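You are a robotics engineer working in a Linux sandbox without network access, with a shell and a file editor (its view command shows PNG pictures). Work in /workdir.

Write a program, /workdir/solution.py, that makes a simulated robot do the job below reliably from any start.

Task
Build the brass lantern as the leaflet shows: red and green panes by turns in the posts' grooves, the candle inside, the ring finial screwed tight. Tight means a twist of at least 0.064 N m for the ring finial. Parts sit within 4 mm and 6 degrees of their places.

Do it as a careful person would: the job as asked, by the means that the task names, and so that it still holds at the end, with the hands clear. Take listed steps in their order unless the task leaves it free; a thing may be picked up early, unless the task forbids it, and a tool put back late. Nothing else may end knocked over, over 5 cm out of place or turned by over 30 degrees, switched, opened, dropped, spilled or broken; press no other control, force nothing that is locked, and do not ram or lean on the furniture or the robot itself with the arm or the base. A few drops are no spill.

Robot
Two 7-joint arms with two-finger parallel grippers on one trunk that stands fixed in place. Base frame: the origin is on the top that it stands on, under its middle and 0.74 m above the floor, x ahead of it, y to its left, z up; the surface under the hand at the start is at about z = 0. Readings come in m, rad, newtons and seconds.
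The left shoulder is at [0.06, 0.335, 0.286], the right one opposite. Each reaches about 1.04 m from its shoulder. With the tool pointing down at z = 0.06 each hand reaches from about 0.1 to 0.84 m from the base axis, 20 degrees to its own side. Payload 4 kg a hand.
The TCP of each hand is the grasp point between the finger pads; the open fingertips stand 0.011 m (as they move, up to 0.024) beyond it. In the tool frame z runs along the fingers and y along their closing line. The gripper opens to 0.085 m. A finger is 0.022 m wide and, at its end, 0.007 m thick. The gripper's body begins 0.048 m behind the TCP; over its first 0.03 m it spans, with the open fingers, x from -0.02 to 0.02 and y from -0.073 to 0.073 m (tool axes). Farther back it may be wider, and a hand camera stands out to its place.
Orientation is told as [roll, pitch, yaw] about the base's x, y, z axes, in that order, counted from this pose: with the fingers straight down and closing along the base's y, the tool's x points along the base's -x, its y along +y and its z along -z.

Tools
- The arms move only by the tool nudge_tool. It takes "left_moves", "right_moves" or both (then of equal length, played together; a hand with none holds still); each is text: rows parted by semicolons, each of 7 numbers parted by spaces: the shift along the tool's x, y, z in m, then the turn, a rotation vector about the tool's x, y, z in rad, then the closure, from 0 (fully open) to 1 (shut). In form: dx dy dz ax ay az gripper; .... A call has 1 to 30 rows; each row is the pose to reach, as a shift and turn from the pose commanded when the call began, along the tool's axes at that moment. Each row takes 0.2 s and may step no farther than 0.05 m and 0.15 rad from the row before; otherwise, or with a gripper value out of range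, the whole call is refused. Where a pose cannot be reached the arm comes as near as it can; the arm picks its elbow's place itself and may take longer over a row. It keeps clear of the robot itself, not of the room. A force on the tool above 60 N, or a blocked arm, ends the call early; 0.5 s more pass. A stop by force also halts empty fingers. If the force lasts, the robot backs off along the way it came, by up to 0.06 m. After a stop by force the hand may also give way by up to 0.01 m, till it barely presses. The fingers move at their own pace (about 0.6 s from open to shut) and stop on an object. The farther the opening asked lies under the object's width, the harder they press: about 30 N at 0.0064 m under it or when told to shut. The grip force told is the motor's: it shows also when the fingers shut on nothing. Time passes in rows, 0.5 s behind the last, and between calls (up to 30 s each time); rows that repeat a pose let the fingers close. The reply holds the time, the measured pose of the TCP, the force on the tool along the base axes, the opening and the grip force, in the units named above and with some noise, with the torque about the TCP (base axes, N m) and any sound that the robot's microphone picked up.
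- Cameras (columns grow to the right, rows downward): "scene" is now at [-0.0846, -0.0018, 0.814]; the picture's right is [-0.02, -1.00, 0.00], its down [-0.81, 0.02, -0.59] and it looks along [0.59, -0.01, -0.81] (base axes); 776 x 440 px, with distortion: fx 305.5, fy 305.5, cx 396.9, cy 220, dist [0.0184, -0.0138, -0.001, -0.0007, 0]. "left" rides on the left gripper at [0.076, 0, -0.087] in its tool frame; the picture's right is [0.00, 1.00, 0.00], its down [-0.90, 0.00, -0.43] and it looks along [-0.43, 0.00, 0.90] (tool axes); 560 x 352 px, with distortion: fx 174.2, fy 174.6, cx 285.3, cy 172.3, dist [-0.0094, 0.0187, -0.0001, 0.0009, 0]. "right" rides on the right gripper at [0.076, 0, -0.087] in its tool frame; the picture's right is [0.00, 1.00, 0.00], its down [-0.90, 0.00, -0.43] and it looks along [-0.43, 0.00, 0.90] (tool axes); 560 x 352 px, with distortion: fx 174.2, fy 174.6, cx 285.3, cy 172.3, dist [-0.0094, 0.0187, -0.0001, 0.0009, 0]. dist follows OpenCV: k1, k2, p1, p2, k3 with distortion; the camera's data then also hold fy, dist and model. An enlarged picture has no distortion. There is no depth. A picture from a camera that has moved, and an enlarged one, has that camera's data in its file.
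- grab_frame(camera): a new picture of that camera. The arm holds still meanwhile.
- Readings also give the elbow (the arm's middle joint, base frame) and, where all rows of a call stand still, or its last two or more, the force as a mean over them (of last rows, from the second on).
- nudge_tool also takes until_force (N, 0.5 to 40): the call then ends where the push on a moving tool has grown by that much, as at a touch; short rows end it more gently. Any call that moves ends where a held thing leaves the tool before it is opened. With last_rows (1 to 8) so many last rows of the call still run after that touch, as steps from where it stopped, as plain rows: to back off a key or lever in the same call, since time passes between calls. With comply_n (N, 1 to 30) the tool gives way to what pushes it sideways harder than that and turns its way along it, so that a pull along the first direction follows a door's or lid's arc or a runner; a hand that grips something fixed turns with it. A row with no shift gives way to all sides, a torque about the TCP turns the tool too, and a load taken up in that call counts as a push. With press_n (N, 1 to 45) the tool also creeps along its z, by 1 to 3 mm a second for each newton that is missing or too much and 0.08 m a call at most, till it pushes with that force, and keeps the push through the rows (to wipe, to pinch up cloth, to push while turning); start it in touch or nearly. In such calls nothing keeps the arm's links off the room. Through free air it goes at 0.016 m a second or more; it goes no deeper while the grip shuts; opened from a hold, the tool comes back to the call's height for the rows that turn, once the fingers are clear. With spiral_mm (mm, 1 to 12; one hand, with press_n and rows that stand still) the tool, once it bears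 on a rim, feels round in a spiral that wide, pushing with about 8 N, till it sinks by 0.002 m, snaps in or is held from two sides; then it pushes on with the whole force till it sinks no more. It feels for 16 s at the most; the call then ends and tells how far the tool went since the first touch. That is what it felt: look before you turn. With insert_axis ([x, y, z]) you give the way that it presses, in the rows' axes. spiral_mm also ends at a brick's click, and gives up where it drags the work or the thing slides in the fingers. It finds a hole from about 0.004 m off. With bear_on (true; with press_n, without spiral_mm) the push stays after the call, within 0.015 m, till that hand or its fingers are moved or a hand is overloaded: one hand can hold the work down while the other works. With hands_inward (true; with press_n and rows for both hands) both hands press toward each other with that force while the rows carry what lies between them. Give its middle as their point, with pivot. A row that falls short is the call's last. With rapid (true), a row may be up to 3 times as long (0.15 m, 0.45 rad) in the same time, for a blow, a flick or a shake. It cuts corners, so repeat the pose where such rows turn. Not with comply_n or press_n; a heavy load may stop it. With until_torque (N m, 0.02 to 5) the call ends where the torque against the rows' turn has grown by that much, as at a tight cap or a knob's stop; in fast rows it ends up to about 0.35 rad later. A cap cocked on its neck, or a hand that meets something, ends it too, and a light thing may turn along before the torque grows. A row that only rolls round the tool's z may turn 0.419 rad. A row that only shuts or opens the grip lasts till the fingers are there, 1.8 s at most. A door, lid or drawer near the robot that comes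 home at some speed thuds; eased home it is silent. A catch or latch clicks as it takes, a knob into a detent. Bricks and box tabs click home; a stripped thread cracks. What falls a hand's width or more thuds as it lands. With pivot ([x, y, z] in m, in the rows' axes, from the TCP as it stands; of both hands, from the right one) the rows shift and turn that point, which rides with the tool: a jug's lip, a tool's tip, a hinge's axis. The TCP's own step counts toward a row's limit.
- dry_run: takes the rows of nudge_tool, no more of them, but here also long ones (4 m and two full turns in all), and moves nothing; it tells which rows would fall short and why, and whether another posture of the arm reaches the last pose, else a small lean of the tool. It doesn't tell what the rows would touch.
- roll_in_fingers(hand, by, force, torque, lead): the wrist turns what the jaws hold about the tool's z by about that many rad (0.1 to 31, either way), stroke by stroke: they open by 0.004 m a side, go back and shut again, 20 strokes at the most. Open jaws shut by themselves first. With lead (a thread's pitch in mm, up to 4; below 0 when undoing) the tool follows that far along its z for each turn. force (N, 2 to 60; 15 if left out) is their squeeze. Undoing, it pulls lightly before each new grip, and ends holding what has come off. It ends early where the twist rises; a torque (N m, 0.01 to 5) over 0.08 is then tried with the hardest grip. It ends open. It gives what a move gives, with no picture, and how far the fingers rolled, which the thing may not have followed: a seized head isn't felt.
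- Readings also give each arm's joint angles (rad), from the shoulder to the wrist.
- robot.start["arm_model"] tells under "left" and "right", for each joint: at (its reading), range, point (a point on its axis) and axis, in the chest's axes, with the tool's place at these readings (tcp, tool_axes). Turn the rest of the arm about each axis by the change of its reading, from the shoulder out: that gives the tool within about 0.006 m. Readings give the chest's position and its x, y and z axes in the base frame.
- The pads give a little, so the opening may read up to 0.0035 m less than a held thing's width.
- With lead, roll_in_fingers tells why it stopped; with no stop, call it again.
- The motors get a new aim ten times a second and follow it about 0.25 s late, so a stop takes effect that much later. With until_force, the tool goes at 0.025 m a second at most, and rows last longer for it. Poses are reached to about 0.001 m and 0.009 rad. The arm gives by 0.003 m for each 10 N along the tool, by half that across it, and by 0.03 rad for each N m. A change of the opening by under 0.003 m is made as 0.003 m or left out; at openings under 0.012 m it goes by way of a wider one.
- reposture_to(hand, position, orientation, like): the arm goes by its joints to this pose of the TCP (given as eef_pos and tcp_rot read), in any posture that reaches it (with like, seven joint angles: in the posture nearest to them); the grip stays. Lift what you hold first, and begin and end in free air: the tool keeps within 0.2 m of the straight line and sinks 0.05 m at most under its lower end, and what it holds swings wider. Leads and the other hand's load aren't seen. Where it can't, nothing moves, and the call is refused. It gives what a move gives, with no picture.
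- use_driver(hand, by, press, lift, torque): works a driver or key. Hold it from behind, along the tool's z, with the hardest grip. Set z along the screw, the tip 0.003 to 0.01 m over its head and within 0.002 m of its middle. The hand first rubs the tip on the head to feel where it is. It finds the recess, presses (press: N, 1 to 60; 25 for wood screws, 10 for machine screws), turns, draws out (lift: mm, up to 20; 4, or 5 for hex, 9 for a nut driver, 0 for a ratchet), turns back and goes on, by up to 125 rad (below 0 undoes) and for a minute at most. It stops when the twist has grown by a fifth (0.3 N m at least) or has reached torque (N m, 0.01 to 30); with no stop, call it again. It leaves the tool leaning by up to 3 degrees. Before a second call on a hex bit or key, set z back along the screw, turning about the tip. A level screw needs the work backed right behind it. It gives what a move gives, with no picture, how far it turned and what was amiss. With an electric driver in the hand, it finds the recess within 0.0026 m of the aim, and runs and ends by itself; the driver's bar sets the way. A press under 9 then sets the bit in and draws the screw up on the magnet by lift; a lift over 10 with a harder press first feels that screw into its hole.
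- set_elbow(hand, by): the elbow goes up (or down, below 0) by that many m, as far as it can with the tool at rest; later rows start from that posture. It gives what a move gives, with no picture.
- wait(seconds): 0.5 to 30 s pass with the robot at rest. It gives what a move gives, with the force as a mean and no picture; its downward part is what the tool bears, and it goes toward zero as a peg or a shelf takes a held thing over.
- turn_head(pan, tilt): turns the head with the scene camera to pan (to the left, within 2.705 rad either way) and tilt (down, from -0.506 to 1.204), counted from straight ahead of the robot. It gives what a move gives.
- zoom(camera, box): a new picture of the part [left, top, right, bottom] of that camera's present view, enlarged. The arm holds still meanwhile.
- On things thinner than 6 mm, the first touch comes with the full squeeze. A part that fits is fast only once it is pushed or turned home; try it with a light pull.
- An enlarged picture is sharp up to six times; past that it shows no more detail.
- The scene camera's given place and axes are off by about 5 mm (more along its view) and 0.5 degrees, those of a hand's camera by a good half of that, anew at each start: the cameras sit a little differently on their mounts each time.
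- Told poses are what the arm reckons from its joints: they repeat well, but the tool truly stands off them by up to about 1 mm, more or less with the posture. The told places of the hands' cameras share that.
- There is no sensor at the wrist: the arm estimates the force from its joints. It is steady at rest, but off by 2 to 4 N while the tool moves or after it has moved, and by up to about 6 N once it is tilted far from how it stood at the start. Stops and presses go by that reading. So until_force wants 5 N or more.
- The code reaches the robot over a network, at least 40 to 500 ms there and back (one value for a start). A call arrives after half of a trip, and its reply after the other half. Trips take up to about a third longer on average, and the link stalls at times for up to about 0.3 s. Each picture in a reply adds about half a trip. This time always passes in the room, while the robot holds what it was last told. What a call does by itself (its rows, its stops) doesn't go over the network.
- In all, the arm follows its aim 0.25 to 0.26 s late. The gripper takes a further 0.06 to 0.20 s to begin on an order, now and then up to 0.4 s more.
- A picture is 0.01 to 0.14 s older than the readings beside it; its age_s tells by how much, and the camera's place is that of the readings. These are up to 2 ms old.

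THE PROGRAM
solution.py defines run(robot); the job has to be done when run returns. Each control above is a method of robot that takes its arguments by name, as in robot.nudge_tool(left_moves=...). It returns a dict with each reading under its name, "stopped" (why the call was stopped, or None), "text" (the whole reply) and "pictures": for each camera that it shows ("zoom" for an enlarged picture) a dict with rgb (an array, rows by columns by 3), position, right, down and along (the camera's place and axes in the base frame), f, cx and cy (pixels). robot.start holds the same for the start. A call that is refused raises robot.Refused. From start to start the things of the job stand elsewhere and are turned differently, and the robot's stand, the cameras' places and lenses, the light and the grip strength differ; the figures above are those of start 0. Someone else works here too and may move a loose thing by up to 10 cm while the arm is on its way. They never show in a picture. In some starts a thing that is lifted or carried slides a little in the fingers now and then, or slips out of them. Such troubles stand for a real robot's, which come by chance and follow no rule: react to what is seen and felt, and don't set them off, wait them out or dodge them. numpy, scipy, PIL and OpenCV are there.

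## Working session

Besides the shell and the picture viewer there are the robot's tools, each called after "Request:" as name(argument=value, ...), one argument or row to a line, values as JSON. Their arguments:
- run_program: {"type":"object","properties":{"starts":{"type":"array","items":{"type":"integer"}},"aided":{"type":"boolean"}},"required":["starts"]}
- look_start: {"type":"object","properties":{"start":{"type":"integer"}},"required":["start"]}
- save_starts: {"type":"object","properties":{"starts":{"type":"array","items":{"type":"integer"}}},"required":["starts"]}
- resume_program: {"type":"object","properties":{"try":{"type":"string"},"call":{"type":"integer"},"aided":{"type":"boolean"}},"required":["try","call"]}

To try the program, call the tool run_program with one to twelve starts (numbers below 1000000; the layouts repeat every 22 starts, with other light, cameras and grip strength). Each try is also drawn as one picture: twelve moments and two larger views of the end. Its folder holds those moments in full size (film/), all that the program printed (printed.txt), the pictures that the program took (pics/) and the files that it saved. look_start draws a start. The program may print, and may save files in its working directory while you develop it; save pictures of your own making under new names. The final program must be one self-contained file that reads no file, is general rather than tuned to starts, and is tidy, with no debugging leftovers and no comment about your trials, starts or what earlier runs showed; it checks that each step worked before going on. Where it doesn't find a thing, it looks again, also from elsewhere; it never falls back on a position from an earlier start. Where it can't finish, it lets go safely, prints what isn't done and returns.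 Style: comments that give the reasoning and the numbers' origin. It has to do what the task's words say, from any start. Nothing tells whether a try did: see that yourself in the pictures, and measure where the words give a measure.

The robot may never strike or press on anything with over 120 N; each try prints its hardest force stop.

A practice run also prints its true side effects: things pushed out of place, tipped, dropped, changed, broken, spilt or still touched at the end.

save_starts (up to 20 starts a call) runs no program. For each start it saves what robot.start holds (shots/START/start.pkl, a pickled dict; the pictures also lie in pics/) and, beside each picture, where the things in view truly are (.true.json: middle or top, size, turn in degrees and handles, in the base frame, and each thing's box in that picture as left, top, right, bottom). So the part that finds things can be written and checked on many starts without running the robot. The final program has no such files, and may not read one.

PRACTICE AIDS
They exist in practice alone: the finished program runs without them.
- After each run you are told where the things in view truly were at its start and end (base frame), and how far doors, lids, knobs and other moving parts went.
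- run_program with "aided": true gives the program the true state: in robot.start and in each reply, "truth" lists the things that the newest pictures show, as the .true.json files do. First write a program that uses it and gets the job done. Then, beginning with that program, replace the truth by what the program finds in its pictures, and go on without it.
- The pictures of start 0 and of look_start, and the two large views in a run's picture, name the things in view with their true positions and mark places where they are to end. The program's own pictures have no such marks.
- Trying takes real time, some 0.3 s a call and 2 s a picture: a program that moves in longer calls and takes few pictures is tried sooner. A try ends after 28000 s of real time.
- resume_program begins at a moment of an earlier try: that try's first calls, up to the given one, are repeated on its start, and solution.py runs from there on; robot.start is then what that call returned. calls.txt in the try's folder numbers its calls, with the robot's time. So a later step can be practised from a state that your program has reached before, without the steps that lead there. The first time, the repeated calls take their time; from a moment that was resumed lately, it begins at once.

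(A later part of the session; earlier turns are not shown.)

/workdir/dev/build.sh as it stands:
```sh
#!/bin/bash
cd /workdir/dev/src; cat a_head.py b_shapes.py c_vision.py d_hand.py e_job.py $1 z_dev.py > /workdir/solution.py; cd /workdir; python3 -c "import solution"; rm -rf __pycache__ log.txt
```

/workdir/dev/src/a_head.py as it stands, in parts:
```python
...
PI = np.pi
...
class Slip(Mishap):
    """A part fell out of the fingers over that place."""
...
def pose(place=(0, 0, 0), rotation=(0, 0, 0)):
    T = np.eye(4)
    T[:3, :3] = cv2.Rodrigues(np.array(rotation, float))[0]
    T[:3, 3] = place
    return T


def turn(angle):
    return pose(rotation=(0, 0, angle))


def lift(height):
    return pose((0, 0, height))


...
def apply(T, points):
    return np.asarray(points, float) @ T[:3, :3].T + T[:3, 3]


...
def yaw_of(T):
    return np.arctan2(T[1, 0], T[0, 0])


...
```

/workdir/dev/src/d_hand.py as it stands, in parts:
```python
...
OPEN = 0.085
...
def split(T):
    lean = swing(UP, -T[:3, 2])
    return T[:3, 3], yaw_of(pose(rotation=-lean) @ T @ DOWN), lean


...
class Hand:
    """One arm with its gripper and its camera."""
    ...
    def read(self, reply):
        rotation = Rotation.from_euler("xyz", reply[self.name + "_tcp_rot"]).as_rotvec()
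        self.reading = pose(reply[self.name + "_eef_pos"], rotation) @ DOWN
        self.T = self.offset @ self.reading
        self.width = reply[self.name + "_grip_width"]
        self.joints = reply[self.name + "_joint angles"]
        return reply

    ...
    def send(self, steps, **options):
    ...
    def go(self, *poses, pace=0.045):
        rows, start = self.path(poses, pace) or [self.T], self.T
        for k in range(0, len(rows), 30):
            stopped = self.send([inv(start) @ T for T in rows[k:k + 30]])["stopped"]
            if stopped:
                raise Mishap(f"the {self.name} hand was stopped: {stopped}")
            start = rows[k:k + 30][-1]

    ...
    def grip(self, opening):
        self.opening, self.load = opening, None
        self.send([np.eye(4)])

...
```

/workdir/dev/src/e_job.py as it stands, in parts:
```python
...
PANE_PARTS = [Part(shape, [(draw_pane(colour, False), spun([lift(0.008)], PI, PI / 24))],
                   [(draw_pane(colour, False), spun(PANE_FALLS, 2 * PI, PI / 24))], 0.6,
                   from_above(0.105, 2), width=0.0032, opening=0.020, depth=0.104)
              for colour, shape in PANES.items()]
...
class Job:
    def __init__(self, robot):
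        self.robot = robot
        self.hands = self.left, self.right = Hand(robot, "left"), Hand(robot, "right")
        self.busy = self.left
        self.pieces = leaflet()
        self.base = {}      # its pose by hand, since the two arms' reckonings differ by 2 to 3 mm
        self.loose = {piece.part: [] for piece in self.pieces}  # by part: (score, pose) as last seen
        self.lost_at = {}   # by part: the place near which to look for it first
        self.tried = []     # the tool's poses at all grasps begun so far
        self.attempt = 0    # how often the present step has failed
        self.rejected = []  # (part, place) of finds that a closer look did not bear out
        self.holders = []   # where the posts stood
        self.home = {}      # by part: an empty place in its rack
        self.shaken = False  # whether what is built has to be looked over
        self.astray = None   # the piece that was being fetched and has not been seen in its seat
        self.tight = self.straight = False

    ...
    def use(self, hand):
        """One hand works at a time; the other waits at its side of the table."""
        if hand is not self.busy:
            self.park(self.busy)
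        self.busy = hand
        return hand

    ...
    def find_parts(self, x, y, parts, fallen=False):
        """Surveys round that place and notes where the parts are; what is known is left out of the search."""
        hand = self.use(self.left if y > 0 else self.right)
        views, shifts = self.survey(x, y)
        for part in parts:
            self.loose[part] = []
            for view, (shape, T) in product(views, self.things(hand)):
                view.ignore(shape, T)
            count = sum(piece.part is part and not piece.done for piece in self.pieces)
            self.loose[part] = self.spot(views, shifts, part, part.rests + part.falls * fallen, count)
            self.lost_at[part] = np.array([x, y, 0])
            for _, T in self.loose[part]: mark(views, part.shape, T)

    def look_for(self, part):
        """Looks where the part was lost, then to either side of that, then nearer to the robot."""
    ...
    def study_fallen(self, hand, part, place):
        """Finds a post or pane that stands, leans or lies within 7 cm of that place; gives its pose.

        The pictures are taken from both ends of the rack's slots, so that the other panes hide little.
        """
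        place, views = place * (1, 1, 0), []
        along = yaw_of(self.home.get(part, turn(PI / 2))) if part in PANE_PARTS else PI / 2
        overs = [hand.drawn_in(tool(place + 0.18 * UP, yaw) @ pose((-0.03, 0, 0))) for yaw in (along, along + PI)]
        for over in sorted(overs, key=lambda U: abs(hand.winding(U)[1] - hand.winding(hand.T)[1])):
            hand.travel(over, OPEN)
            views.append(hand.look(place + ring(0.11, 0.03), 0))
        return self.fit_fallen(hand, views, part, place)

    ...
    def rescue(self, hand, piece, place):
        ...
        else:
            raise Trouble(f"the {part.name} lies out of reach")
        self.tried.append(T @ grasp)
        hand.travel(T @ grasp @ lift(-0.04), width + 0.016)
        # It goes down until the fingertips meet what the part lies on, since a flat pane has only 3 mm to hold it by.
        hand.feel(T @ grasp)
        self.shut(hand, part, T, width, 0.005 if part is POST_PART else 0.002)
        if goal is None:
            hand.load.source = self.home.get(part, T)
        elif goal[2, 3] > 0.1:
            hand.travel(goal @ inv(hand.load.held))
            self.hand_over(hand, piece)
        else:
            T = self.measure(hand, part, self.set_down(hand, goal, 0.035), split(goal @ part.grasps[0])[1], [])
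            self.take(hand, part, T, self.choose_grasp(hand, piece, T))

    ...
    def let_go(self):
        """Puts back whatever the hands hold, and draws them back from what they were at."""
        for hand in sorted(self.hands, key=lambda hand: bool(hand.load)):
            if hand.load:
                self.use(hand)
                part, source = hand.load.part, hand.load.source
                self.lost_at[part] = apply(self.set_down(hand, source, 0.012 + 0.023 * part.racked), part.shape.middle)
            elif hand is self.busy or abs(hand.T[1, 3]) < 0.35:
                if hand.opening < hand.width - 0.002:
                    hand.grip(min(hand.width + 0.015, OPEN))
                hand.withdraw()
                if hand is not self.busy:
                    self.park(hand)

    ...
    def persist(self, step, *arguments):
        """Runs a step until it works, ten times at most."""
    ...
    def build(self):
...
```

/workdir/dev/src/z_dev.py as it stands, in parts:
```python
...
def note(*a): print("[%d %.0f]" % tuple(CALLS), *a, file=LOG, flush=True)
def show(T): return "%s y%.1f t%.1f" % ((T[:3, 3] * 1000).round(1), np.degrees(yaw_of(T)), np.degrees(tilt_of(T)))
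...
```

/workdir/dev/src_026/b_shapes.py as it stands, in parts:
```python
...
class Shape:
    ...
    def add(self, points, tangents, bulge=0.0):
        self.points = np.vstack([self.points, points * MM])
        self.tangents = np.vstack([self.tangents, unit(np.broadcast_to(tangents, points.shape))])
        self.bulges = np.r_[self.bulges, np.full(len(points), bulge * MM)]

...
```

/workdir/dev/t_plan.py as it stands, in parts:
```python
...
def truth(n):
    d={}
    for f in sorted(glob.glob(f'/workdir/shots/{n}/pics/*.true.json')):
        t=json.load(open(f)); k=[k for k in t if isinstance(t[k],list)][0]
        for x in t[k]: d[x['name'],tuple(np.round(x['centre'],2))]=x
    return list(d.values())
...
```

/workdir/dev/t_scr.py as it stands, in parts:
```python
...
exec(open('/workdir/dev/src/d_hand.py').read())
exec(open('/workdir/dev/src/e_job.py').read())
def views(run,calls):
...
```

```bash
cd /workdir; ls runs | tail -30; cat dev/sh.py; cat dev/final.py; nproc; free -g
```

```text
014_start7
014_start9
015_start1
015_start17
015_start3
015_start6
016_start17
017_start17
018_start1
018_start17
018_start3
018_start6
019_start6
020_start3
021_start3
022_start3
023_start3
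024_start6
025_start47
025_start48
025_start56
025_start57
026_start71
026_start74
026_start78
026_start79
026_start80
026_start81
026_start84
026_start85
# montage of a run's pictures by call number:  sh.py run cols scale calls...
import sys,pickle,cv2,numpy as np,glob
d=glob.glob(f'/workdir/runs/{sys.argv[1]}')[0]; S=pickle.load(open(d+'/shots.pkl','rb')); cols=int(sys.argv[2]); k=float(sys.argv[3])
want=[]; raw='raw' in sys.argv
for a in sys.argv[4:]:
    if a=='raw': continue
    a=a.split('-'); want+=range(int(a[0]),int(a[-1])+1)
ims=[]
for p in S:
    if want and p['call'] not in want: continue
    i=cv2.resize(p['rgb'][...,::-1],None,fx=k,fy=k,interpolation=cv2.INTER_AREA if k<1 else cv2.INTER_CUBIC)
    for j,(n,T,uv) in enumerate([] if raw else p['marks']):
        for q in (uv+.5)*k-.5: cv2.circle(i,tuple(np.round(q*16).astype(int)),6,[(255,60,0),(255,0,255),(255,255,0)][j%3],-1,cv2.LINE_AA,4)
    cv2.putText(i,str(p['call']),(3,14),0,0.5,(255,255,0),1); ims.append(i)
h=max(i.shape[0] for i in ims); w=max(i.shape[1] for i in ims)
ims=[cv2.copyMakeBorder(i,0,h-i.shape[0],0,w-i.shape[1],0) for i in ims]
while len(ims)%cols: ims.append(np.zeros_like(ims[0]))
cv2.imwrite('/workdir/view/a.png',np.vstack([np.hstack(ims[i:i+cols]) for i in range(0,len(ims),cols)]))
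import re
src=''.join(open(f'/workdir/dev/src/{n}.py').read() for n in ('a_head','b_shapes','c_vision','d_hand','e_job'))
out=[l for l in src.split('\n') if not re.search(r'(^\s*|: |; )(note|mark|dump)\(',l)]
open('/workdir/dev/final_solution.py','w').write('\n'.join(out))
print(len(src.split('\n'))-len(out),'lines stripped;',len(out),'left')
2
               total        used        free      shared  buff/cache   available
Mem:               3           0           3           0           0           3
Swap:              0           0           0
```

```bash
cd /workdir; python3 - <<'E'
import re
p='dev/src/e_job.py'; s=open(p).read()
s=s.replace("""            self.lost_at[part] = np.array([x, y, 0])
            for _, T in self.loose[part]: mark""","""            self.lost_at[part] = np.array([x, y, 0])
            for _, T in self.loose[part]:
                self.home.setdefault(part, T)
            for _, T in self.loose[part]: mark""")
s=s.replace("along = yaw_of(self.home.get(part, turn(PI / 2))) if part in PANE_PARTS else PI / 2","along = yaw_of(self.home[part]) if part in PANE_PARTS else PI / 2")
s=s.replace("hand.load.source = self.home.get(part, T)","hand.load.source = self.home[part]")
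s=s.replace("""            if hand.load:
                self.use(hand)
                part, source""","""            if hand.load:
                hand.send([np.eye(4)])  # it may have lost its load while the other hand moved
                self.use(hand)
                part, source""")
s=s.replace("self.home = {}      # by part: an empty place in its rack","self.home = {}      # by part: where the last one was taken from")
open(p,'w').write(s)
E
cat > dev/src/t_drop.py <<'E'

# ---- drop harness (aided runs only)
MODE = "pure"; CHANCE = {"post": 0.45, "red pane": 0.7, "green pane": 0.7, "cup": 0.3, "candle": 0.3, "crown": 0.3, "roof": 0.4, "finial": 0.3}
RNG = []; DROPPED = set(); TRUTH = [None]
def drop(hand):
    load, r = hand.load, RNG[0]
    up = r.uniform(0.03, 0.07); d = r.normal(0, 0.005, 2); tilt = r.normal(0, 0.04, 3)
    note("DROP", load.part.name, round(up, 3), d.round(3), "from", show(hand.T @ load.held))
    hand.go(lift(0.025) @ hand.T, pose((*d, up)) @ hand.T @ pose(rotation=tilt))
    hand.opening = min(hand.width + 0.012, OPEN); hand.load = None
    hand.go(lift(0.05) @ hand.T, pace=0.025)
    hand.grip(0)
    raise Slip(load.part, apply(hand.T @ load.held, load.part.shape.middle))
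_pick = Job.pick
def pick(self, piece):
    _pick(self, piece)
    if piece not in DROPPED:
        DROPPED.add(piece)
        if MODE == "pure" or RNG[0].random() < CHANCE[piece.part.name]: drop(self.busy)
    else: note("RESCUED", piece.part.name, "attempt", self.attempt)
Job.pick = pick
_read = Hand.read
_look0 = Hand.look
class Tap:
    def __init__(s, robot): s.robot = robot; s.start = robot.start; s.Refused = robot.Refused
    def __getattr__(s, name):
        def call(**k):
            r = getattr(s.robot, name)(**k)
            if name == "zoom": TRUTH[0] = r.get("truth")
            return r
        return call
_ff = Job.fit_fallen
def ff(self, hand, views, part, place):
    t = time.process_time()
    try: return _ff(self, hand, views, part, place)
    finally:
        note("cpu fallen", round(time.process_time() - t), "truth", str([x for x in TRUTH[0] or [] if part.name.split()[-1] in str(x.get("name"))])[:1500])
Job.fit_fallen = ff
_run0 = run
def run(robot):
    robot = Tap(robot)
    RNG.append(np.random.default_rng(int(abs(sum(robot.start["left_eef_pos"]) * 1e5)) + int(robot.start["pictures"]["scene"]["rgb"].sum()) % 9973))
    if MODE == "full": return _run0(robot)
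    j = Job(robot)
    def assemble():
        def trial(piece):
            j.pick(piece); source = j.busy.load.source
            j.let_go(); j.astray = None; j.loose[piece.part].append((0.7, source))
        for k in (2, 8, 3, 9):
            with suppress(Trouble): j.persist(trial, j.pieces[k])
    j.assemble = assemble; j.secure_finial = lambda: None
    j.build(); j.persist(j.leave)
E
dev/build.sh t_drop.py; python3 - <<'E'
import json,glob
f=sorted(glob.glob('/workdir/shots/0/pics/*scene*.true.json')+glob.glob('/workdir/shots/0/*.true.json'))
d=json.load(open(f[0])); print(type(d)); print(str(d)[:900])
E
```

```text
<class 'dict'>
{'time_s': 0.0, 'things': [{'name': 'lantern base', 'centre': [0.514, 0.006, 0.013], 'size': [0.164, 0.142, 0.026], 'yaw': 30.0, 'tilt': 0, 'foot_top_z': [0.0, 0.026], 'box': [364, 198, 414, 235]}, {'name': 'grooved post', 'centre': [0.451, -0.26, 0.067], 'size': [0.016, 0.024, 0.117], 'yaw': 0.0, 'tilt': 0, 'foot_top_z': [0.009, 0.126], 'box': [470, 205, 486, 230]}, {'name': 'grooved post', 'centre': [0.451, -0.207, 0.067], 'size': [0.016, 0.024, 0.117], 'yaw': 0.0, 'tilt': 0, 'foot_top_z': [0.009, 0.126], 'box': [453, 205, 467, 230]}, {'name': 'grooved post', 'centre': [0.45, -0.154, 0.067], 'size': [0.016, 0.024, 0.117], 'yaw': 0.0, 'tilt': 0, 'foot_top_z': [0.009, 0.126], 'box': [437, 206, 449, 231]}, {'name': 'grooved post', 'centre': [0.507, -0.26, 0.067], 'size': [0.016, 0.024, 0.117], 'yaw': 0.0, 'tilt': 0, 'foot_top_z': [0.009, 0.126], 'box': [468, 191, 482, 216]}, {'name': 'gro
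```

```bash
cd /workdir; python3 - <<'E'
p='dev/src/t_drop.py'; s=open(p).read()
s=s.replace('''str([x for x in TRUTH[0] or [] if part.name.split()[-1] in str(x.get("name"))])[:1500])''','''truth(part))''')
s=s.replace('''_ff = Job.fit_fallen''','''def truth(part):
    try:
        t = TRUTH[0] or []; t = t.get("things", []) if isinstance(t, dict) else t
        return [(x["name"][:7], x.get("centre"), x.get("yaw"), x.get("tilt")) for x in t if part.name.split()[-1] in x["name"] and x.get("tilt", 0) > 4]
    except Exception as e: return repr(e) + str(TRUTH[0])[:300]
_ff = Job.fit_fallen''')
open(p,'w').write(s)
E
dev/build.sh t_drop.py
```

```text
(no output)
```

Request:
run_program(
  starts=[12,13,14,15],
  aided=true,
)

```text
start 12: the program ran to its end; ended at 549 s after 229 calls; force stops 0; side effects: none; picture: runs/027_start12/film.png
truly, at the start (base frame, m): lantern base middle [0.483, 0.014, 0.013], turned -137.0 degrees; grooved post middle [0.401, -0.26, 0.067], turned 0.0 degrees; grooved post middle [0.401, -0.207, 0.067], turned 0.0 degrees; grooved post middle [0.4, -0.154, 0.067], turned 0.0 degrees; grooved post middle [0.457, -0.26, 0.067], turned 0.0 degrees; grooved post middle [0.457, -0.207, 0.067], turned 0.0 degrees; grooved post middle [0.456, -0.154, 0.067], turned 0.0 degrees; red pane middle [0.564, 0.191, 0.058], turned 92.0 degrees; green pane middle [0.494, 0.189, 0.058], turned 92.0 degrees; red pane middle [0.529, 0.19, 0.058], turned 92.0 degrees; green pane middle [0.424, 0.187, 0.058], turned 92.0 degrees; red pane middle [0.389, 0.186, 0.058], turned 92.0 degrees; green pane middle [0.459, 0.188, 0.058], turned 92.0 degrees; candle cup middle [0.574, -0.425, 0.014], turned -177.0 degrees; lantern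 candle middle [0.545, -0.28, 0.039], turned 90.0 degrees; lantern crown middle [0.469, 0.402, 0.022], turned -91.0 degrees
truly, at the end (base frame, m): lantern base middle [0.483, 0.014, 0.013], turned -137.0 degrees; grooved post middle [0.483, -0.331, 0.016], turned 179.0 degrees; grooved post middle [0.4, -0.26, 0.067], turned 0.0 degrees; grooved post middle [0.4, -0.154, 0.067], turned 0.0 degrees; grooved post middle [0.457, -0.26, 0.067], turned 1.0 degrees; grooved post middle [0.456, -0.207, 0.067], turned 0.0 degrees; grooved post middle [0.456, -0.154, 0.067], turned 0.0 degrees; red pane middle [0.574, 0.195, 0.058], turned 93.0 degrees; green pane middle [0.462, 0.183, 0.071], turned 93.0 degrees; red pane middle [0.539, 0.192, 0.058], turned 93.0 degrees; green pane middle [0.471, 0.186, 0.057], turned 93.0 degrees; red pane middle [0.41, 0.186, 0.024], turned 93.0 degrees; green pane middle [0.48, 0.187, 0.061], turned 93.0 degrees; candle cup middle [0.574, -0.425, 0.014], turned -177.0 degrees; lantern candle middle [0.545, -0.28, 0.039], turned 90.0 degrees; lantern crown middle [0.48, 0.403, 0.022], turned -88.0 degrees
Trouble: the post slipped out of the fingers.
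Trouble: the red pane slipped out of the fingers.
Trouble: the post slipped out of the fingers.
Trouble: the green pane is not where it was seen.
Trouble: the green pane is not where it fell.
Trouble: the green pane slipped out of the fingers.
Trouble: the green pane is not where it was seen.
Trouble: the fingers missed the green pane.
Trouble: the fingers missed the green pane.
Trouble: the green pane is not where it was seen.
Trouble: the fingers missed the green pane.
Trouble: the fingers missed the green pane.
Trouble: the fingers missed the green pane.

start 13: the program ran to its end; ended at 691 s after 273 calls; force stops 0; side effects: lantern post is still touched; picture: runs/027_start13/film.png
truly, at the start (base frame, m): lantern base middle [0.566, 0.012, 0.013], turned 147.0 degrees; grooved post middle [0.449, -0.274, 0.067], turned 0.0 degrees; grooved post middle [0.449, -0.221, 0.067], turned 0.0 degrees; grooved post middle [0.449, -0.168, 0.067], turned 0.0 degrees; grooved post middle [0.505, -0.274, 0.067], turned 0.0 degrees; grooved post middle [0.505, -0.221, 0.067], turned 0.0 degrees; grooved post middle [0.505, -0.168, 0.067], turned 0.0 degrees; red pane middle [0.62, 0.226, 0.058], turned 87.0 degrees; green pane middle [0.55, 0.229, 0.058], turned 87.0 degrees; red pane middle [0.585, 0.227, 0.058], turned 87.0 degrees; green pane middle [0.48, 0.233, 0.058], turned 87.0 degrees; red pane middle [0.445, 0.235, 0.058], turned 87.0 degrees; green pane middle [0.515, 0.231, 0.058], turned 87.0 degrees; candle cup middle [0.549, -0.389, 0.022], turned -139.0 degrees; lantern candle middle [0.564, -0.289, 0.039], turned -31.0 degrees; lantern crown middle [0.495, 0.359, 0.022], turned -21.0 degrees
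truly, at the end (base frame, m): lantern base middle [0.566, 0.012, 0.013], turned 147.0 degrees; grooved post middle [0.469, 0.076, 0.265], turned 99.0 degrees; grooved post middle [0.451, -0.2, 0.072], turned -1.0 degrees; grooved post middle [0.449, -0.165, 0.068], turned 0.0 degrees; grooved post middle [0.505, -0.274, 0.067], turned 0.0 degrees; grooved post middle [0.505, -0.221, 0.067], turned 0.0 degrees; grooved post middle [0.505, -0.168, 0.067], turned 0.0 degrees; red pane middle [0.627, 0.226, 0.058], turned 86.0 degrees; green pane middle [0.553, 0.233, 0.058], turned 86.0 degrees; red pane middle [0.588, 0.231, 0.058], turned 86.0 degrees; green pane middle [0.488, 0.238, 0.058], turned 86.0 degrees; red pane middle [0.429, 0.246, 0.019], turned 87.0 degrees; green pane middle [0.518, 0.236, 0.058], turned 86.0 degrees; candle cup middle [0.549, -0.389, 0.022], turned -139.0 degrees; lantern candle middle [0.564, -0.289, 0.039], turned -31.0 degrees; lantern crown middle [0.501, 0.364, 0.022], turned -22.0 degrees
Trouble: the post slipped out of the fingers.
Trouble: the fingers missed the post.
Trouble: the left hand cannot reach its aim.
Trouble: the left hand cannot reach its aim.
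Trouble: the left hand cannot reach its aim.
Trouble: the left hand cannot reach its aim.
Trouble: the left hand cannot reach its aim.
Trouble: the left hand cannot reach its aim.
Trouble: the left hand cannot reach its aim.
Trouble: the left hand cannot reach its aim.
Trouble: the red pane slipped out of the fingers.
Trouble: the red pane is not where it was seen.
Trouble: the fingers missed the red pane.
Trouble: the fingers missed the red pane.
Trouble: the post slipped out of the fingers.
Trouble: the right hand cannot reach its aim.
Trouble: the right hand cannot reach its aim.
Trouble: the right hand cannot reach its aim.
Trouble: the right hand cannot reach its aim.
Trouble: the right hand cannot reach its aim.
Trouble: the right hand cannot reach its aim.
Trouble: the right hand cannot reach its aim.
Trouble: the right hand cannot reach its aim.
Trouble: the right hand cannot reach its aim.
Trouble: the right hand cannot reach its aim.
Trouble: the right hand cannot reach its aim.
Trouble: the right hand cannot reach its aim.
Trouble: the right hand cannot reach its aim.
Trouble: the right hand cannot reach its aim.
Trouble: the right hand cannot reach its aim.
Trouble: the right hand cannot reach its aim.
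Trouble: the right hand cannot reach its aim.
Trouble: the right hand cannot reach its aim.
Trouble: the right hand cannot reach its aim.
Trouble: the right hand cannot reach its aim.
Trouble: the right hand cannot reach its aim.
solution.py:757: RuntimeWarning: invalid value encountered in sqrt
  excess = norm(arm[:2]) - np.sqrt(0.71 ** 2 - arm[2] ** 2)
(d[3]) + norm(d[4:])) / turning) + 0.999)
ValueError: cannot convert float NaN to integer

start 14: the program ran to its end; ended at 236 s after 139 calls; force stops 0; side effects: lantern post is still touched; picture: runs/027_start14/film.png
truly, at the start (base frame, m): lantern base middle [0.578, 0.02, 0.013], turned -43.0 degrees; grooved post middle [0.451, -0.26, 0.067], turned 0.0 degrees; grooved post middle [0.451, -0.207, 0.067], turned 0.0 degrees; grooved post middle [0.45, -0.154, 0.067], turned 0.0 degrees; grooved post middle [0.507, -0.26, 0.067], turned 0.0 degrees; grooved post middle [0.507, -0.207, 0.067], turned 0.0 degrees; grooved post middle [0.506, -0.154, 0.067], turned 0.0 degrees; red pane middle [0.617, 0.19, 0.058], turned 90.0 degrees; green pane middle [0.547, 0.19, 0.058], turned 90.0 degrees; red pane middle [0.582, 0.19, 0.058], turned 90.0 degrees; green pane middle [0.477, 0.19, 0.058], turned 90.0 degrees; red pane middle [0.442, 0.19, 0.058], turned 90.0 degrees; green pane middle [0.512, 0.19, 0.058], turned 90.0 degrees; candle cup middle [0.661, -0.388, 0.014], turned -14.0 degrees; lantern candle middle [0.618, -0.281, 0.039], turned 161.0 degrees; lantern crown middle [0.455, 0.353, 0.022], turned -145.0 degrees
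truly, at the end (base frame, m): lantern base middle [0.578, 0.02, 0.013], turned -43.0 degrees; grooved post middle [0.475, 0.076, 0.26], turned 58.0 degrees; grooved post middle [0.45, -0.207, 0.067], turned 0.0 degrees; grooved post middle [0.45, -0.154, 0.067], turned 0.0 degrees; grooved post middle [0.506, -0.26, 0.067], turned 0.0 degrees; grooved post middle [0.506, -0.207, 0.067], turned 0.0 degrees; grooved post middle [0.506, -0.154, 0.067], turned 0.0 degrees; red pane middle [0.617, 0.19, 0.058], turned 90.0 degrees; green pane middle [0.547, 0.19, 0.058], turned 90.0 degrees; red pane middle [0.582, 0.19, 0.058], turned 90.0 degrees; green pane middle [0.477, 0.19, 0.058], turned 90.0 degrees; red pane middle [0.442, 0.19, 0.058], turned 90.0 degrees; green pane middle [0.512, 0.19, 0.058], turned 90.0 degrees; candle cup middle [0.661, -0.388, 0.014], turned -14.0 degrees; lantern candle middle [0.618, -0.281, 0.039], turned 161.0 degrees; lantern crown middle [0.455, 0.353, 0.022], turned -145.0 degrees
Trouble: the post slipped out of the fingers.
Trouble: the right hand cannot reach its aim.
Trouble: the right hand cannot reach its aim.
Trouble: the right hand cannot reach its aim.
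Trouble: the right hand cannot reach its aim.
Trouble: the right hand cannot reach its aim.
Trouble: the right hand cannot reach its aim.
Trouble: the right hand cannot reach its aim.
Trouble: the right hand cannot reach its aim.
Trouble: the right hand cannot reach its aim.
Trouble: the right hand cannot reach its aim.
Trouble: the right hand cannot reach its aim.
Trouble: the right hand cannot reach its aim.
Trouble: the right hand cannot reach its aim.
Trouble: the right hand cannot reach its aim.
Trouble: the right hand cannot reach its aim.
Trouble: the right hand cannot reach its aim.
Trouble: the right hand cannot reach its aim.
Trouble: the right hand cannot reach its aim.
Trouble: the right hand cannot reach its aim.
Trouble: the right hand cannot reach its aim.
Trouble: the right hand cannot reach its aim.
Trouble: the right hand cannot reach its aim.
solution.py:757: RuntimeWarning: invalid value encountered in sqrt
  excess = norm(arm[:2]) - np.sqrt(0.71 ** 2 - arm[2] ** 2)
(d[3]) + norm(d[4:])) / turning) + 0.999)
ValueError: cannot convert float NaN to integer

start 15: the program ran to its end; ended at 786 s after 293 calls; force stops 0; side effects: none; picture: runs/027_start15/film.png
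truly, at the start (base frame, m): lantern base middle [0.477, 0.052, 0.013], turned 89.0 degrees; grooved post middle [0.45, -0.21, 0.067], turned 0.0 degrees; grooved post middle [0.45, -0.157, 0.067], turned 0.0 degrees; grooved post middle [0.45, -0.104, 0.067], turned 0.0 degrees; grooved post middle [0.506, -0.21, 0.067], turned 0.0 degrees; grooved post middle [0.506, -0.157, 0.067], turned 0.0 degrees; grooved post middle [0.506, -0.104, 0.067], turned 0.0 degrees; red pane middle [0.611, 0.249, 0.058], turned 85.0 degrees; green pane middle [0.541, 0.255, 0.058], turned 85.0 degrees; red pane middle [0.576, 0.252, 0.058], turned 85.0 degrees; green pane middle [0.471, 0.261, 0.058], turned 85.0 degrees; red pane middle [0.437, 0.264, 0.058], turned 85.0 degrees; green pane middle [0.506, 0.258, 0.058], turned 85.0 degrees; candle cup middle [0.673, -0.369, 0.014], turned -17.0 degrees; lantern candle middle [0.653, -0.238, 0.031], turned -151.0 degrees; lantern crown middle [0.554, 0.404, 0.022], turned 112.0 degrees
truly, at the end (base frame, m): lantern base middle [0.477, 0.052, 0.013], turned 89.0 degrees; grooved post middle [0.377, -0.21, 0.013], turned 180.0 degrees; grooved post middle [0.45, -0.157, 0.067], turned 0.0 degrees; grooved post middle [0.45, -0.104, 0.067], turned 0.0 degrees; grooved post middle [0.506, -0.21, 0.067], turned 0.0 degrees; grooved post middle [0.506, -0.157, 0.067], turned 0.0 degrees; grooved post middle [0.506, -0.104, 0.067], turned 0.0 degrees; red pane middle [0.621, 0.253, 0.058], turned 86.0 degrees; green pane middle [0.481, 0.264, 0.032], turned 88.0 degrees; red pane middle [0.582, 0.256, 0.058], turned 86.0 degrees; green pane middle [0.504, 0.265, 0.024], turned 86.0 degrees; red pane middle [0.402, 0.273, 0.014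], turned 86.0 degrees; green pane middle [0.461, 0.265, 0.03], turned 88.0 degrees; candle cup middle [0.673, -0.369, 0.014], turned -17.0 degrees; lantern candle middle [0.653, -0.238, 0.031], turned -151.0 degrees; lantern crown middle [0.563, 0.408, 0.022], turned 113.0 degrees
Trouble: the post slipped out of the fingers.
Trouble: the red pane slipped out of the fingers.
Trouble: the fingers missed the red pane.
Trouble: the fingers missed the red pane.
Trouble: the fingers missed the red pane.
Trouble: the red pane is not where it was seen.
Trouble: the red pane is not where it was seen.
Trouble: the post slipped out of the fingers.
Trouble: the post is not where it fell.
Trouble: the green pane is not where it was seen.
Trouble: the green pane slipped out of the fingers.
Trouble: the green pane is not where it was seen.
Trouble: the green pane is not where it was seen.
Trouble: the green pane is not where it was seen.
Trouble: the green pane is not where it was seen.
Trouble: the fingers missed the green pane.
Trouble: the fingers missed the green pane.
Trouble: the green pane is not where it was seen.
Trouble: the fingers missed the green pane.
```

```bash
cd /workdir; grep -v '   \. \|   T \|survey\|\] cal' runs/027_start14/log.txt | cut -c1-260 | sed -n 1,24p; grep -n 'TROUBLE' runs/027_start14/log.txt | head -3; grep '   \. \|   T ' runs/027_start14/log.txt | cut -c1-330 | sed -n '/^\[6[0-9] /,$p' | head -30
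```

```text
[49 111] believe post 0.65 tint 0.95 [ 451.7 -261.5    8.7] y-0.3 t0.3 [ 0.   -0.01  1.  ]
[52 115] gripped 0.0155 [ 449.7 -262.6  125.6] y89.9 t179.5
[52 115] DROP post 0.06 [-0.003 -0.008] from [ 451.6 -261.5    8.6] y-0.1 t0.5
[55 119] TROUBLE the post slipped out of the fingers
[58 123] see base 0.65 top [ 0.2  0.4 -0. ] [ 0. -0. -0.]
[62 132] fallen post [0.45, 0.37] mid [ 477.1 -329.7   11.2] [ 0.29 -0.95 -0.1 ] [-0.62 -0.11 -0.78]
[62 132] cpu fallen 11 truth [('grooved', [0.483, -0.327, 0.016], -158.0, 90)]
[62 132] way 6.36 0.02 [ 475.  -326.1   20.2] y106.8 t144.3 held [41.6  0.  35.3] y-121.9 t120.0 [470.  80. 207.] y72.8 t0.0
[66 151] gripped 0.018 [ 478.  -334.9   33.8] y107.0 t144.1
[70 164] believe post 0.58 tint 0.65 [479.   71.  203.1] y56.4 t0.8 [-0.    0.01  1.  ]
[72 168] believe post 0.5 tint 0.69 [475.7  83.5 201.9] y57.2 t5.2 [ 0.03 -0.09  1.  ]
[75 174] gripped 0.0155 [477.6  72.2 318.9] y-32.2 t174.6
[78 180] TROUBLE the right hand cannot reach its aim
[81 183] TROUBLE the right hand cannot reach its aim
[84 186] TROUBLE the right hand cannot reach its aim
[87 189] TROUBLE the right hand cannot reach its aim
[90 193] TROUBLE the right hand cannot reach its aim
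[93 196] TROUBLE the right hand cannot reach its aim
[96 199] TROUBLE the right hand cannot reach its aim
[99 202] TROUBLE the right hand cannot reach its aim
[102 204] TROUBLE the right hand cannot reach its aim
[103 205] TROUBLE the right hand cannot reach its aim
[106 208] TROUBLE the right hand cannot reach its aim
[109 210] TROUBLE the right hand cannot reach its aim
60:[55 119] TROUBLE the post slipped out of the fingers
87:[78 180] TROUBLE the right hand cannot reach its aim
91:[81 183] TROUBLE the right hand cannot reach its aim
[61 132]    . nudge r [ 0.4569 -0.2966  0.1798] F [0.0, -0.2, 0.2] M [0.02, 0.04, -0.18] w 0.0853 q7 1.316  
[63 132]    T ['every row is in reach']
[64 147]    . nudge r [ 0.4831 -0.3464  0.0534] F [-1.1, 0.2, 0.6] M [-0.09, -0.02, -0.29] w 0.0365 q7 2.176  
[65 150]    . nudge r [ 0.4788 -0.3335  0.0329] F [-1.3, -1.2, 1.9] M [0.09, -0.18, -0.11] w 0.036 q7 2.171 stopped in row 11 (right hand): the force on the tool changed by as much as was asked; the 
[66 151]    . nudge r [ 0.4788 -0.3335  0.0338] F [-0.9, -1.0, 3.3] M [0.06, -0.15, -0.1] w 0.018 q7 2.171  
[67 158]    . nudge r [0.4794 0.0606 0.3648] F [0.2, -0.9, -0.5] M [0.09, 0.06, -0.13] w 0.018 q7 -1.915  
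[68 160]    . nudge r [0.48   0.0597 0.2659] F [-0.7, 1.6, 1.2] M [-0.38, -0.23, -0.1] w 0.018 q7 -1.065  
[69 164]    . nudge l [0.4699 0.0805 0.3703] F [0.1, -1.2, -0.3] M [0.04, -0.01, 0.17] w 0.0335 q7 0.824  
[71 168]    . nudge l [0.4776 0.0701 0.3638] F [1.3, -0.8, -1.2] M [0.02, 0.25, 0.01] w 0.0335 q7 -0.087  
[73 170]    . nudge l [0.4778 0.0679 0.3484] F [0.7, -0.6, -0.7] M [0.14, 0.07, 0.27] w 0.0335 q7 -0.138  
[74 172]    . nudge l [0.4772 0.0707 0.3189] F [-0.2, -0.7, -1.7] M [0.1, -0.03, 0.08] w 0.0335 q7 -0.162  
[75 174]    . nudge l [0.4765 0.0707 0.3189] F [0.9, -1.6, -1.2] M [0.29, -0.05, 0.06] w 0.0155 q7 -0.166  
[76 175]    . nudge r [0.4796 0.0601 0.2652] F [-0.5, 1.5, 1.5] M [-0.28, -0.16, 0.03] w 0.0387 q7 -1.068  
[77 177]    . nudge r [ 0.5426 -0.0997  0.3964] F [-1.4, 1.2, 1.2] M [-0.27, -0.25, -0.23] w 0.0385 q7 -1.26  
[78 180]    . nudge r [ 0.5426 -0.1008  0.4734] F [0.2, -0.1, 0.3] M [-0.03, 0.02, -0.12] w 0.0848 q7 -1.721  {'right hand out of reach, approached as far as the arm can': 'row 6 (row 6: joint 6 at its end (1 is at the shoulder); short by 0.004 m and 0.052 rad)'}
[79 181]    . nudge r [ 0.5423 -0.1015  0.4759] F [-0.4, -0.9, 0.4] M [0.1, -0.01, -0.23] w 0.0848 q7 -1.749  {'right hand out of reach, approached as far as the arm can': 'row 1 (row 1: joint 6 at its end (1 is at the shoulder); short by 0.037 m and 0.0 rad)'}
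[80 182]    . nudge l [0.4766 0.0707 0.3185] F [0.6, 0.0, -2.1] M [-0.01, 0.07, 0.04] w 0.0155 q7 -0.166  
[81 183]    . nudge r [ 0.5403 -0.1033  0.485 ] F [-0.1, 0.1, -0.1] M [0.08, -0.07, -0.12] w 0.0848 q7 -1.728  {'right hand out of reach, approached as far as the arm can': 'row 1 (row 1: joint 6 at its end (1 is at the shoulder); short by 0.031 m and 0.07 rad)'}
[82 184]    . nudge r [ 0.5401 -0.1052  0.4867] F [0.1, 0.4, -0.3] M [-0.01, 0.07, -0.12] w 0.0848 q7 -1.751  {'right hand out of reach, approached as far as the arm can': 'row 1 (row 1: joint 6 at its end (1 is at the shoulder); short by 0.037 m and 0.0 rad)'}
[83 185]    . nudge l [0.4766 0.0707 0.3185] F [0.8, 0.0, -2.1] M [-0.01, 0.1, 0.03] w 0.0155 q7 -0.166  
[84 186]    . nudge r [ 0.5402 -0.105   0.4886] F [0.7, 0.3, -0.2] M [-0.05, 0.13, -0.17] w 0.0848 q7 -1.751  {'right hand out of reach, approached as far as the arm can': 'row 1 (row 1: joint 6 at its end (1 is at the shoulder); short by 0.038 m and 0.07 rad)'}
[85 187]    . nudge r [ 0.539  -0.1061  0.4904] F [0.7, 0.6, -0.2] M [-0.16, 0.12, -0.13] w 0.0848 q7 -1.749  {'right hand out of reach, approached as far as the arm can': 'row 1 (row 1: joint 6 at its end (1 is at the shoulder); short by 0.037 m and 0.0 rad)'}
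[86 188]    . nudge l [0.4766 0.0707 0.3186] F [0.6, -0.1, -2.1] M [0.01, 0.06, 0.03] w 0.0155 q7 -0.166  
[87 189]    . nudge r [ 0.5377 -0.1076  0.5004] F [0.8, -0.1, -0.5] M [0.03, 0.23, -0.14] w 0.0848 q7 -1.707  {'right hand out of reach, approached as far as the arm can': 'row 1 (row 1: joint 6 at its end (1 is at the shoulder); short by 0.031 m and 0.07 rad)'}
[88 190]    . nudge r [ 0.5378 -0.1091  0.5031] F [0.4, 0.7, -0.6] M [-0.11, 0.15, -0.12] w 0.0848 q7 -1.756  {'right hand out of reach, approached as far as the arm can': 'row 1 (row 1: joint 6 at its end (1 is at the shoulder); short by 0.037 m and 0.0 rad)'}
[89 191]    . nudge l [0.4766 0.0707 0.3185] F [0.7, 0.1, -1.9] M [-0.03, 0.08, 0.03] w 0.0155 q7 -0.166  
[90 193]    . nudge r [ 0.536  -0.1107  0.5128] F [-0.3, -0.4, -0.1] M [0.04, -0.01, -0.18] w 0.0848 q7 -1.803  {'right hand out of reach, approached as far as the arm can': 'row 1 (row 1: joint 6 at its end (1 is at the shoulder); short by 0.031 m and 0.07 rad)'}
[91 194]    . nudge r [ 0.5351 -0.112   0.5157] F [-0.3, -0.6, -0.5] M [0.03, -0.14, -0.21] w 0.0848 q7 -1.758  {'right hand out of reach, approached as far as the arm can': 'row 1 (row 1: joint 6 at its end (1 is at the shoulder); short by 0.037 m and 0.0 rad)'}
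[92 195]    . nudge l [0.4766 0.0707 0.3186] F [0.6, -0.2, -1.9] M [-0.02, 0.04, 0.06] w 0.0155 q7 -0.166  
[93 196]    . nudge r [ 0.535  -0.1119  0.5164] F [-0.1, -0.4, -0.7] M [-0.04, -0.08, -0.15] w 0.0848 q7 -1.759  {'right hand out of reach, approached as far as the arm can': 'row 1 (row 1: joint 6 at its end (1 is at the shoulder); short by 0.039 m and 0.07 rad)'}
```

```bash
cd /workdir; grep 'end real' runs/027*/log.txt; grep -v '   \. \|   T \|\] cal\|\] see ' runs/027_start12/log.txt | cut -c1-250 | sed -n 9,90p
```

```text
runs/027_start12/log.txt:[229 549] end real 2532 cpu 114
runs/027_start13/log.txt:[273 691] end real 3353 cpu 165
runs/027_start14/log.txt:[139 236] end real 882 cpu 50
runs/027_start15/log.txt:[293 786] end real 3626 cpu 210
[47 98] survey cup [(0.84, '[ 571. -426.    4.] y0.0 t0.0'), (0.7, '[ 553. -168.    6.] y45.0 t20.1')]
[47 98] survey finial [(0.75, '[ 546.7 -161.1   17.9] y76.6 t90.0')]
[49 111] believe post 0.63 tint 0.96 [ 400.4 -260.3    8.7] y-0.3 t0.4 [ 0.   -0.01  1.  ]
[52 115] gripped 0.0156 [ 399.1 -261.4  125.7] y90.1 t179.5
[52 115] DROP post 0.067 [0.003 0.004] from [ 400.2 -260.6    8.7] y0.1 t0.5
[55 118] TROUBLE the post slipped out of the fingers
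[62 133] fallen post [0.5, 0.49] mid [ 398.7 -260.7   67.1] [ 0.01 -0.01  1.  ] [ 1.   -0.   -0.01]
[62 133] cpu fallen 16 truth []
[62 133] way 0.26 0.0156 [ 399.  -261.1  125.6] y-90.2 t179.5 held [ -0.   -1.6 117. ] y-90.0 t180.0 None
[66 159] gripped 0.0156 [ 399.3 -260.9  126.1] y-90.3 t179.4
[66 159] RESCUED post attempt 1
[69 167] set down [ 400.2 -260.4    8.5] y-0.2 t0.5
[74 176] believe red pane 0.88 tint 0.93 [390.1 187.    8.3] y91.7 t0.2 [0. 0. 1.]
[77 181] gripped 0.0032 [390.9 187.9 113.8] y-88.5 t179.8
[77 181] DROP red pane 0.031 [-0.003 -0.001] from [390.7 187.7   8.8] y91.5 t0.2
[80 184] TROUBLE the red pane slipped out of the fingers
[87 197] fallen red pane [0.77, 0.79] mid [403.3 182.7  60.4] [-0.08 -0.03  1.  ] [-0.02  1.    0.02]
[87 197] cpu fallen 5 truth [('green p', [0.428, 0.187, 0.058], 92.0, 6), ('red pan', [0.393, 0.181, 0.058], 92.0, 6)]
[87 197] way 0.82 0.0032 [399.2 181.3 115.3] y91.4 t175.4 held [  0.  -0. 105.] y-0.0 t180.0 None
[91 208] gripped 0.0037 [398.8 181.2 114.9] y91.7 t175.6
[91 208] RESCUED red pane attempt 1
[94 216] set down [390.  188.1  10.7] y91.5 t0.1
[99 225] believe post 0.62 tint 0.95 [ 400.5 -260.8    8.4] y-0.5 t0.6 [ 0.   -0.01  1.  ]
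[102 229] gripped 0.0156 [ 399.4 -262.   125.3] y89.1 t179.3
[102 229] DROP post 0.065 [-0.007 -0.007] from [ 401.  -260.6    8.3] y-0.9 t0.7
[105 232] TROUBLE the post slipped out of the fingers
[112 246] fallen post [0.69, 0.53] mid [ 399.  -206.    63.8] [-0.   -0.03  1.  ] [1. 0. 0.]
[112 246] cpu fallen 8 truth [('grooved', [0.483, -0.331, 0.016], 179.0, 90)]
[112 246] way 0.2 0.0156 [ 398.9 -207.7  122.3] y90.2 t178.3 held [  0.    1.6 117. ] y90.0 t180.0 None
[113 246] way 0.27 0.0156 [ 398.9 -207.7  122.3] y-89.8 t178.3 held [ -0.   -1.6 117. ] y-90.0 t180.0 None
[117 260] gripped 0.0156 [ 399.2 -208.8  121.8] y-89.8 t178.1
[117 260] RESCUED post attempt 1
[122 276] set down [ 400.4 -256.9    5.4] y-0.5 t1.5
[127 285] believe green pane 0.36 tint 0.0 [410.5 195.3   8. ] y93.3 t0.7 [ 0.01 -0.    1.  ]
[127 285] TROUBLE the green pane is not where it was seen
[132 294] fallen green pane [0.06, 0.04] mid [425. 188.  50.] [0. 0. 1.] [1. 0. 0.]
[132 294] cpu fallen 1 truth [('red pan', [0.574, 0.194, 0.058], 93.0, 6)]
[132 294] TROUBLE the green pane is not where it fell
[135 302] believe green pane 0.78 tint 0.59 [446.2 185.9   8.7] y92.6 t1.5 [0.02 0.02 1.  ]
[138 306] gripped 0.0037 [446.1 188.3 113.8] y-87.2 t177.9
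[138 306] DROP green pane 0.063 [-0.006 -0.001] from [442.9 186.    8.9] y92.8 t2.1
[141 309] TROUBLE the green pane slipped out of the fingers
[148 322] fallen green pane [0.82, 0.81] mid [447.6 174.7  46.7] [0.66 0.04 0.75] [-0.06  1.    0.01]
[148 322] cpu fallen 15 truth [('red pan', [0.575, 0.195, 0.058], 93.0, 6), ('green p', [0.446, 0.174, 0.047], 93.0, 41), ('green p', [0.479, 0.189, 0.058], 93.0, 6)]
[148 322] way 6.37 0.05 [465.6 175.7  72.8] y3.8 t168.6 held [-37.5  -0.   72.5] y-90.0 t150.0 [446.2 185.9   8.7] y-87.4 t1.5
[149 322] way 6.42 0.05 [465.6 175.7  72.8] y3.8 t168.6 held [-37.5  -0.   72.5] y-90.0 t150.0 [446.2 185.9   8.7] y92.6 t1.5
[153 347] gripped 0.0499 [465.3 176.1  73.3] y3.9 t168.6
[157 364] set down [461.4 184.7   7.9] y92.4 t2.3
[161 371] believe green pane 0.59 tint 0.0 [446.6 173.3   7.9] y92.4 t3.2 [ 0.05 -0.01  1.  ]
[161 371] TROUBLE the green pane is not where it was seen
[164 373] believe green pane 0.85 tint 0.68 [481.6 187.6   8.7] y92.6 t2.5 [0.04 0.02 1.  ]
[167 382] gripped 0.008 [484.3 189.9 114.7] y-87.1 t177.0
[168 384] TROUBLE the fingers missed the green pane
[173 392] fallen green pane [0.82, 0.82] mid [493.6 190.4  55.3] [-0.22 -0.05  0.97] [ 0.06 -1.   -0.04]
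[173 392] cpu fallen 4 truth [('red pan', [0.58, 0.195, 0.058], 93.0, 6), ('green p', [0.475, 0.185, 0.058], 93.0, 7), ('red pan', [0.417, 0.186, 0.024], 91.0, 90), ('green p', [0.484, 0.189, 0.058], 93.0, 6)]
[173 392] way 0.28 0.0032 [481.6 187.6 108.9] y-86.4 t167.1 held [  0.  -0. 105.] y-0.0 t180.0 None
[177 412] gripped 0.0099 [482.1 186.7 109.7] y-86.0 t168.4
[178 413] TROUBLE the fingers missed the green pane
[183 421] fallen green pane [0.78, 0.79] mid [555.1 195.6  53.3] [-0.29 -0.03  0.96] [ 0.07 -1.   -0.01]
[183 421] cpu fallen 4 truth [('red pan', [0.602, 0.198, 0.058], 94.0, 6), ('green p', [0.532, 0.192, 0.058], 94.0, 6), ('red pan', [0.567, 0.194, 0.058], 94.0, 6), ('red pan', [0.431, 0.184, 0.024], 93.0, 90), ('green p', [0.489, 0.189, 0.058], 94.0
[183 421] way 4.1 0.05 [548.4 194.9  84.7] y4.0 t176.7 held [25.7  0.  78. ] y90.0 t160.0 [481.6 187.6   8.7] y92.6 t2.5
[184 421] way 4.11 0.05 [548.4 194.9  84.7] y-176.0 t176.7 held [-25.7  -0.   78. ] y-90.0 t160.0 [481.6 187.6   8.7] y92.6 t2.5
[185 421] way 4.13 0.05 [547.1 194.8  84.7] y4.0 t173.3 held [13.   0.  81.4] y90.0 t170.0 [481.6 187.6   8.7] y-87.4 t2.5
[189 435] gripped 0.0497 [546.5 194.5  84.9] y4.0 t173.4
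[193 457] set down [481.9 183.8  44.6] y-87.0 t2.7
[197 463] believe green pane 0.56 tint 0.81 [492.5 196.   44.7] y-82.0 t2.8 [0.04 0.02 1.  ]
[197 463] TROUBLE the green pane is not where it was seen
[202 472] fallen green pane [0.66, 0.66] mid [477.  185.7  73.2] [0.48 0.03 0.87] [-0.06  1.    0.  ]
[202 472] cpu fallen 5 truth [('red pan', [0.599, 0.198, 0.058], 94.0, 6), ('green p', [0.474, 0.185, 0.07], 94.0, 28), ('red pan', [0.565, 0.195, 0.058], 94.0, 6), ('green p', [0.488, 0.186, 0.058], 94.0, 10), ('red pan', [0.427, 0.186, 0.024], 94.0
[202 472] way 0.77 0.0032 [503.6 187.1 121.3] y-86.7 t151.0 held [ -0.   0. 105.] y180.0 t180.0 None
[206 488] gripped 0.012 [504.3 188.2 121.5] y-86.8 t151.7
[207 489] TROUBLE the fingers missed the green pane
[212 498] fallen green pane [0.73, 0.77] mid [471.4 185.   71.2] [0.44 0.02 0.9 ] [-0.05  1.   -0.  ]
[212 498] cpu fallen 5 truth [('red pan', [0.594, 0.197, 0.058], 93.0, 6), ('green p', [0.47, 0.184, 0.071], 93.0, 26), ('red pan', [0.559, 0.194, 0.058], 93.0, 6), ('green p', [0.482, 0.186, 0.058], 93.0, 10), ('red pan', [0.421, 0.186, 0.024], 93.0
[212 498] way 0.41 0.0032 [495.5 186.4 120.7] y93.0 t154.0 held [  0.  -0. 105.] y-0.0 t180.0 None
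[216 515] gripped 0.0108 [497.1 186.6 122.1] y92.8 t154.6
[217 516] TROUBLE the fingers missed the green pane
[222 525] fallen green pane [0.61, 0.65] mid [469.2 184.   74.2] [0.42 0.02 0.91] [-0.04  1.   -0.01]
[222 525] cpu fallen 7 truth [('red pan', [0.574, 0.195, 0.058], 93.0, 6), ('green p', [0.466, 0.183, 0.072], 93.0, 24), ('red pan', [0.539, 0.192, 0.058], 93.0, 6), ('green p', [0.472, 0.186, 0.057], 93.0, 15), ('red pan', [0.411, 0.186, 0.024], 93.
[222 525] way 0.73 0.0032 [492.5 185.3 124. ] y-87.6 t154.8 held [ -0.   0. 105.] y180.0 t180.0 None
[226 544] gripped 0.0108 [492.4 185.3 124.2] y-87.5 t155.2
[227 544] TROUBLE the fingers missed the green pane
```

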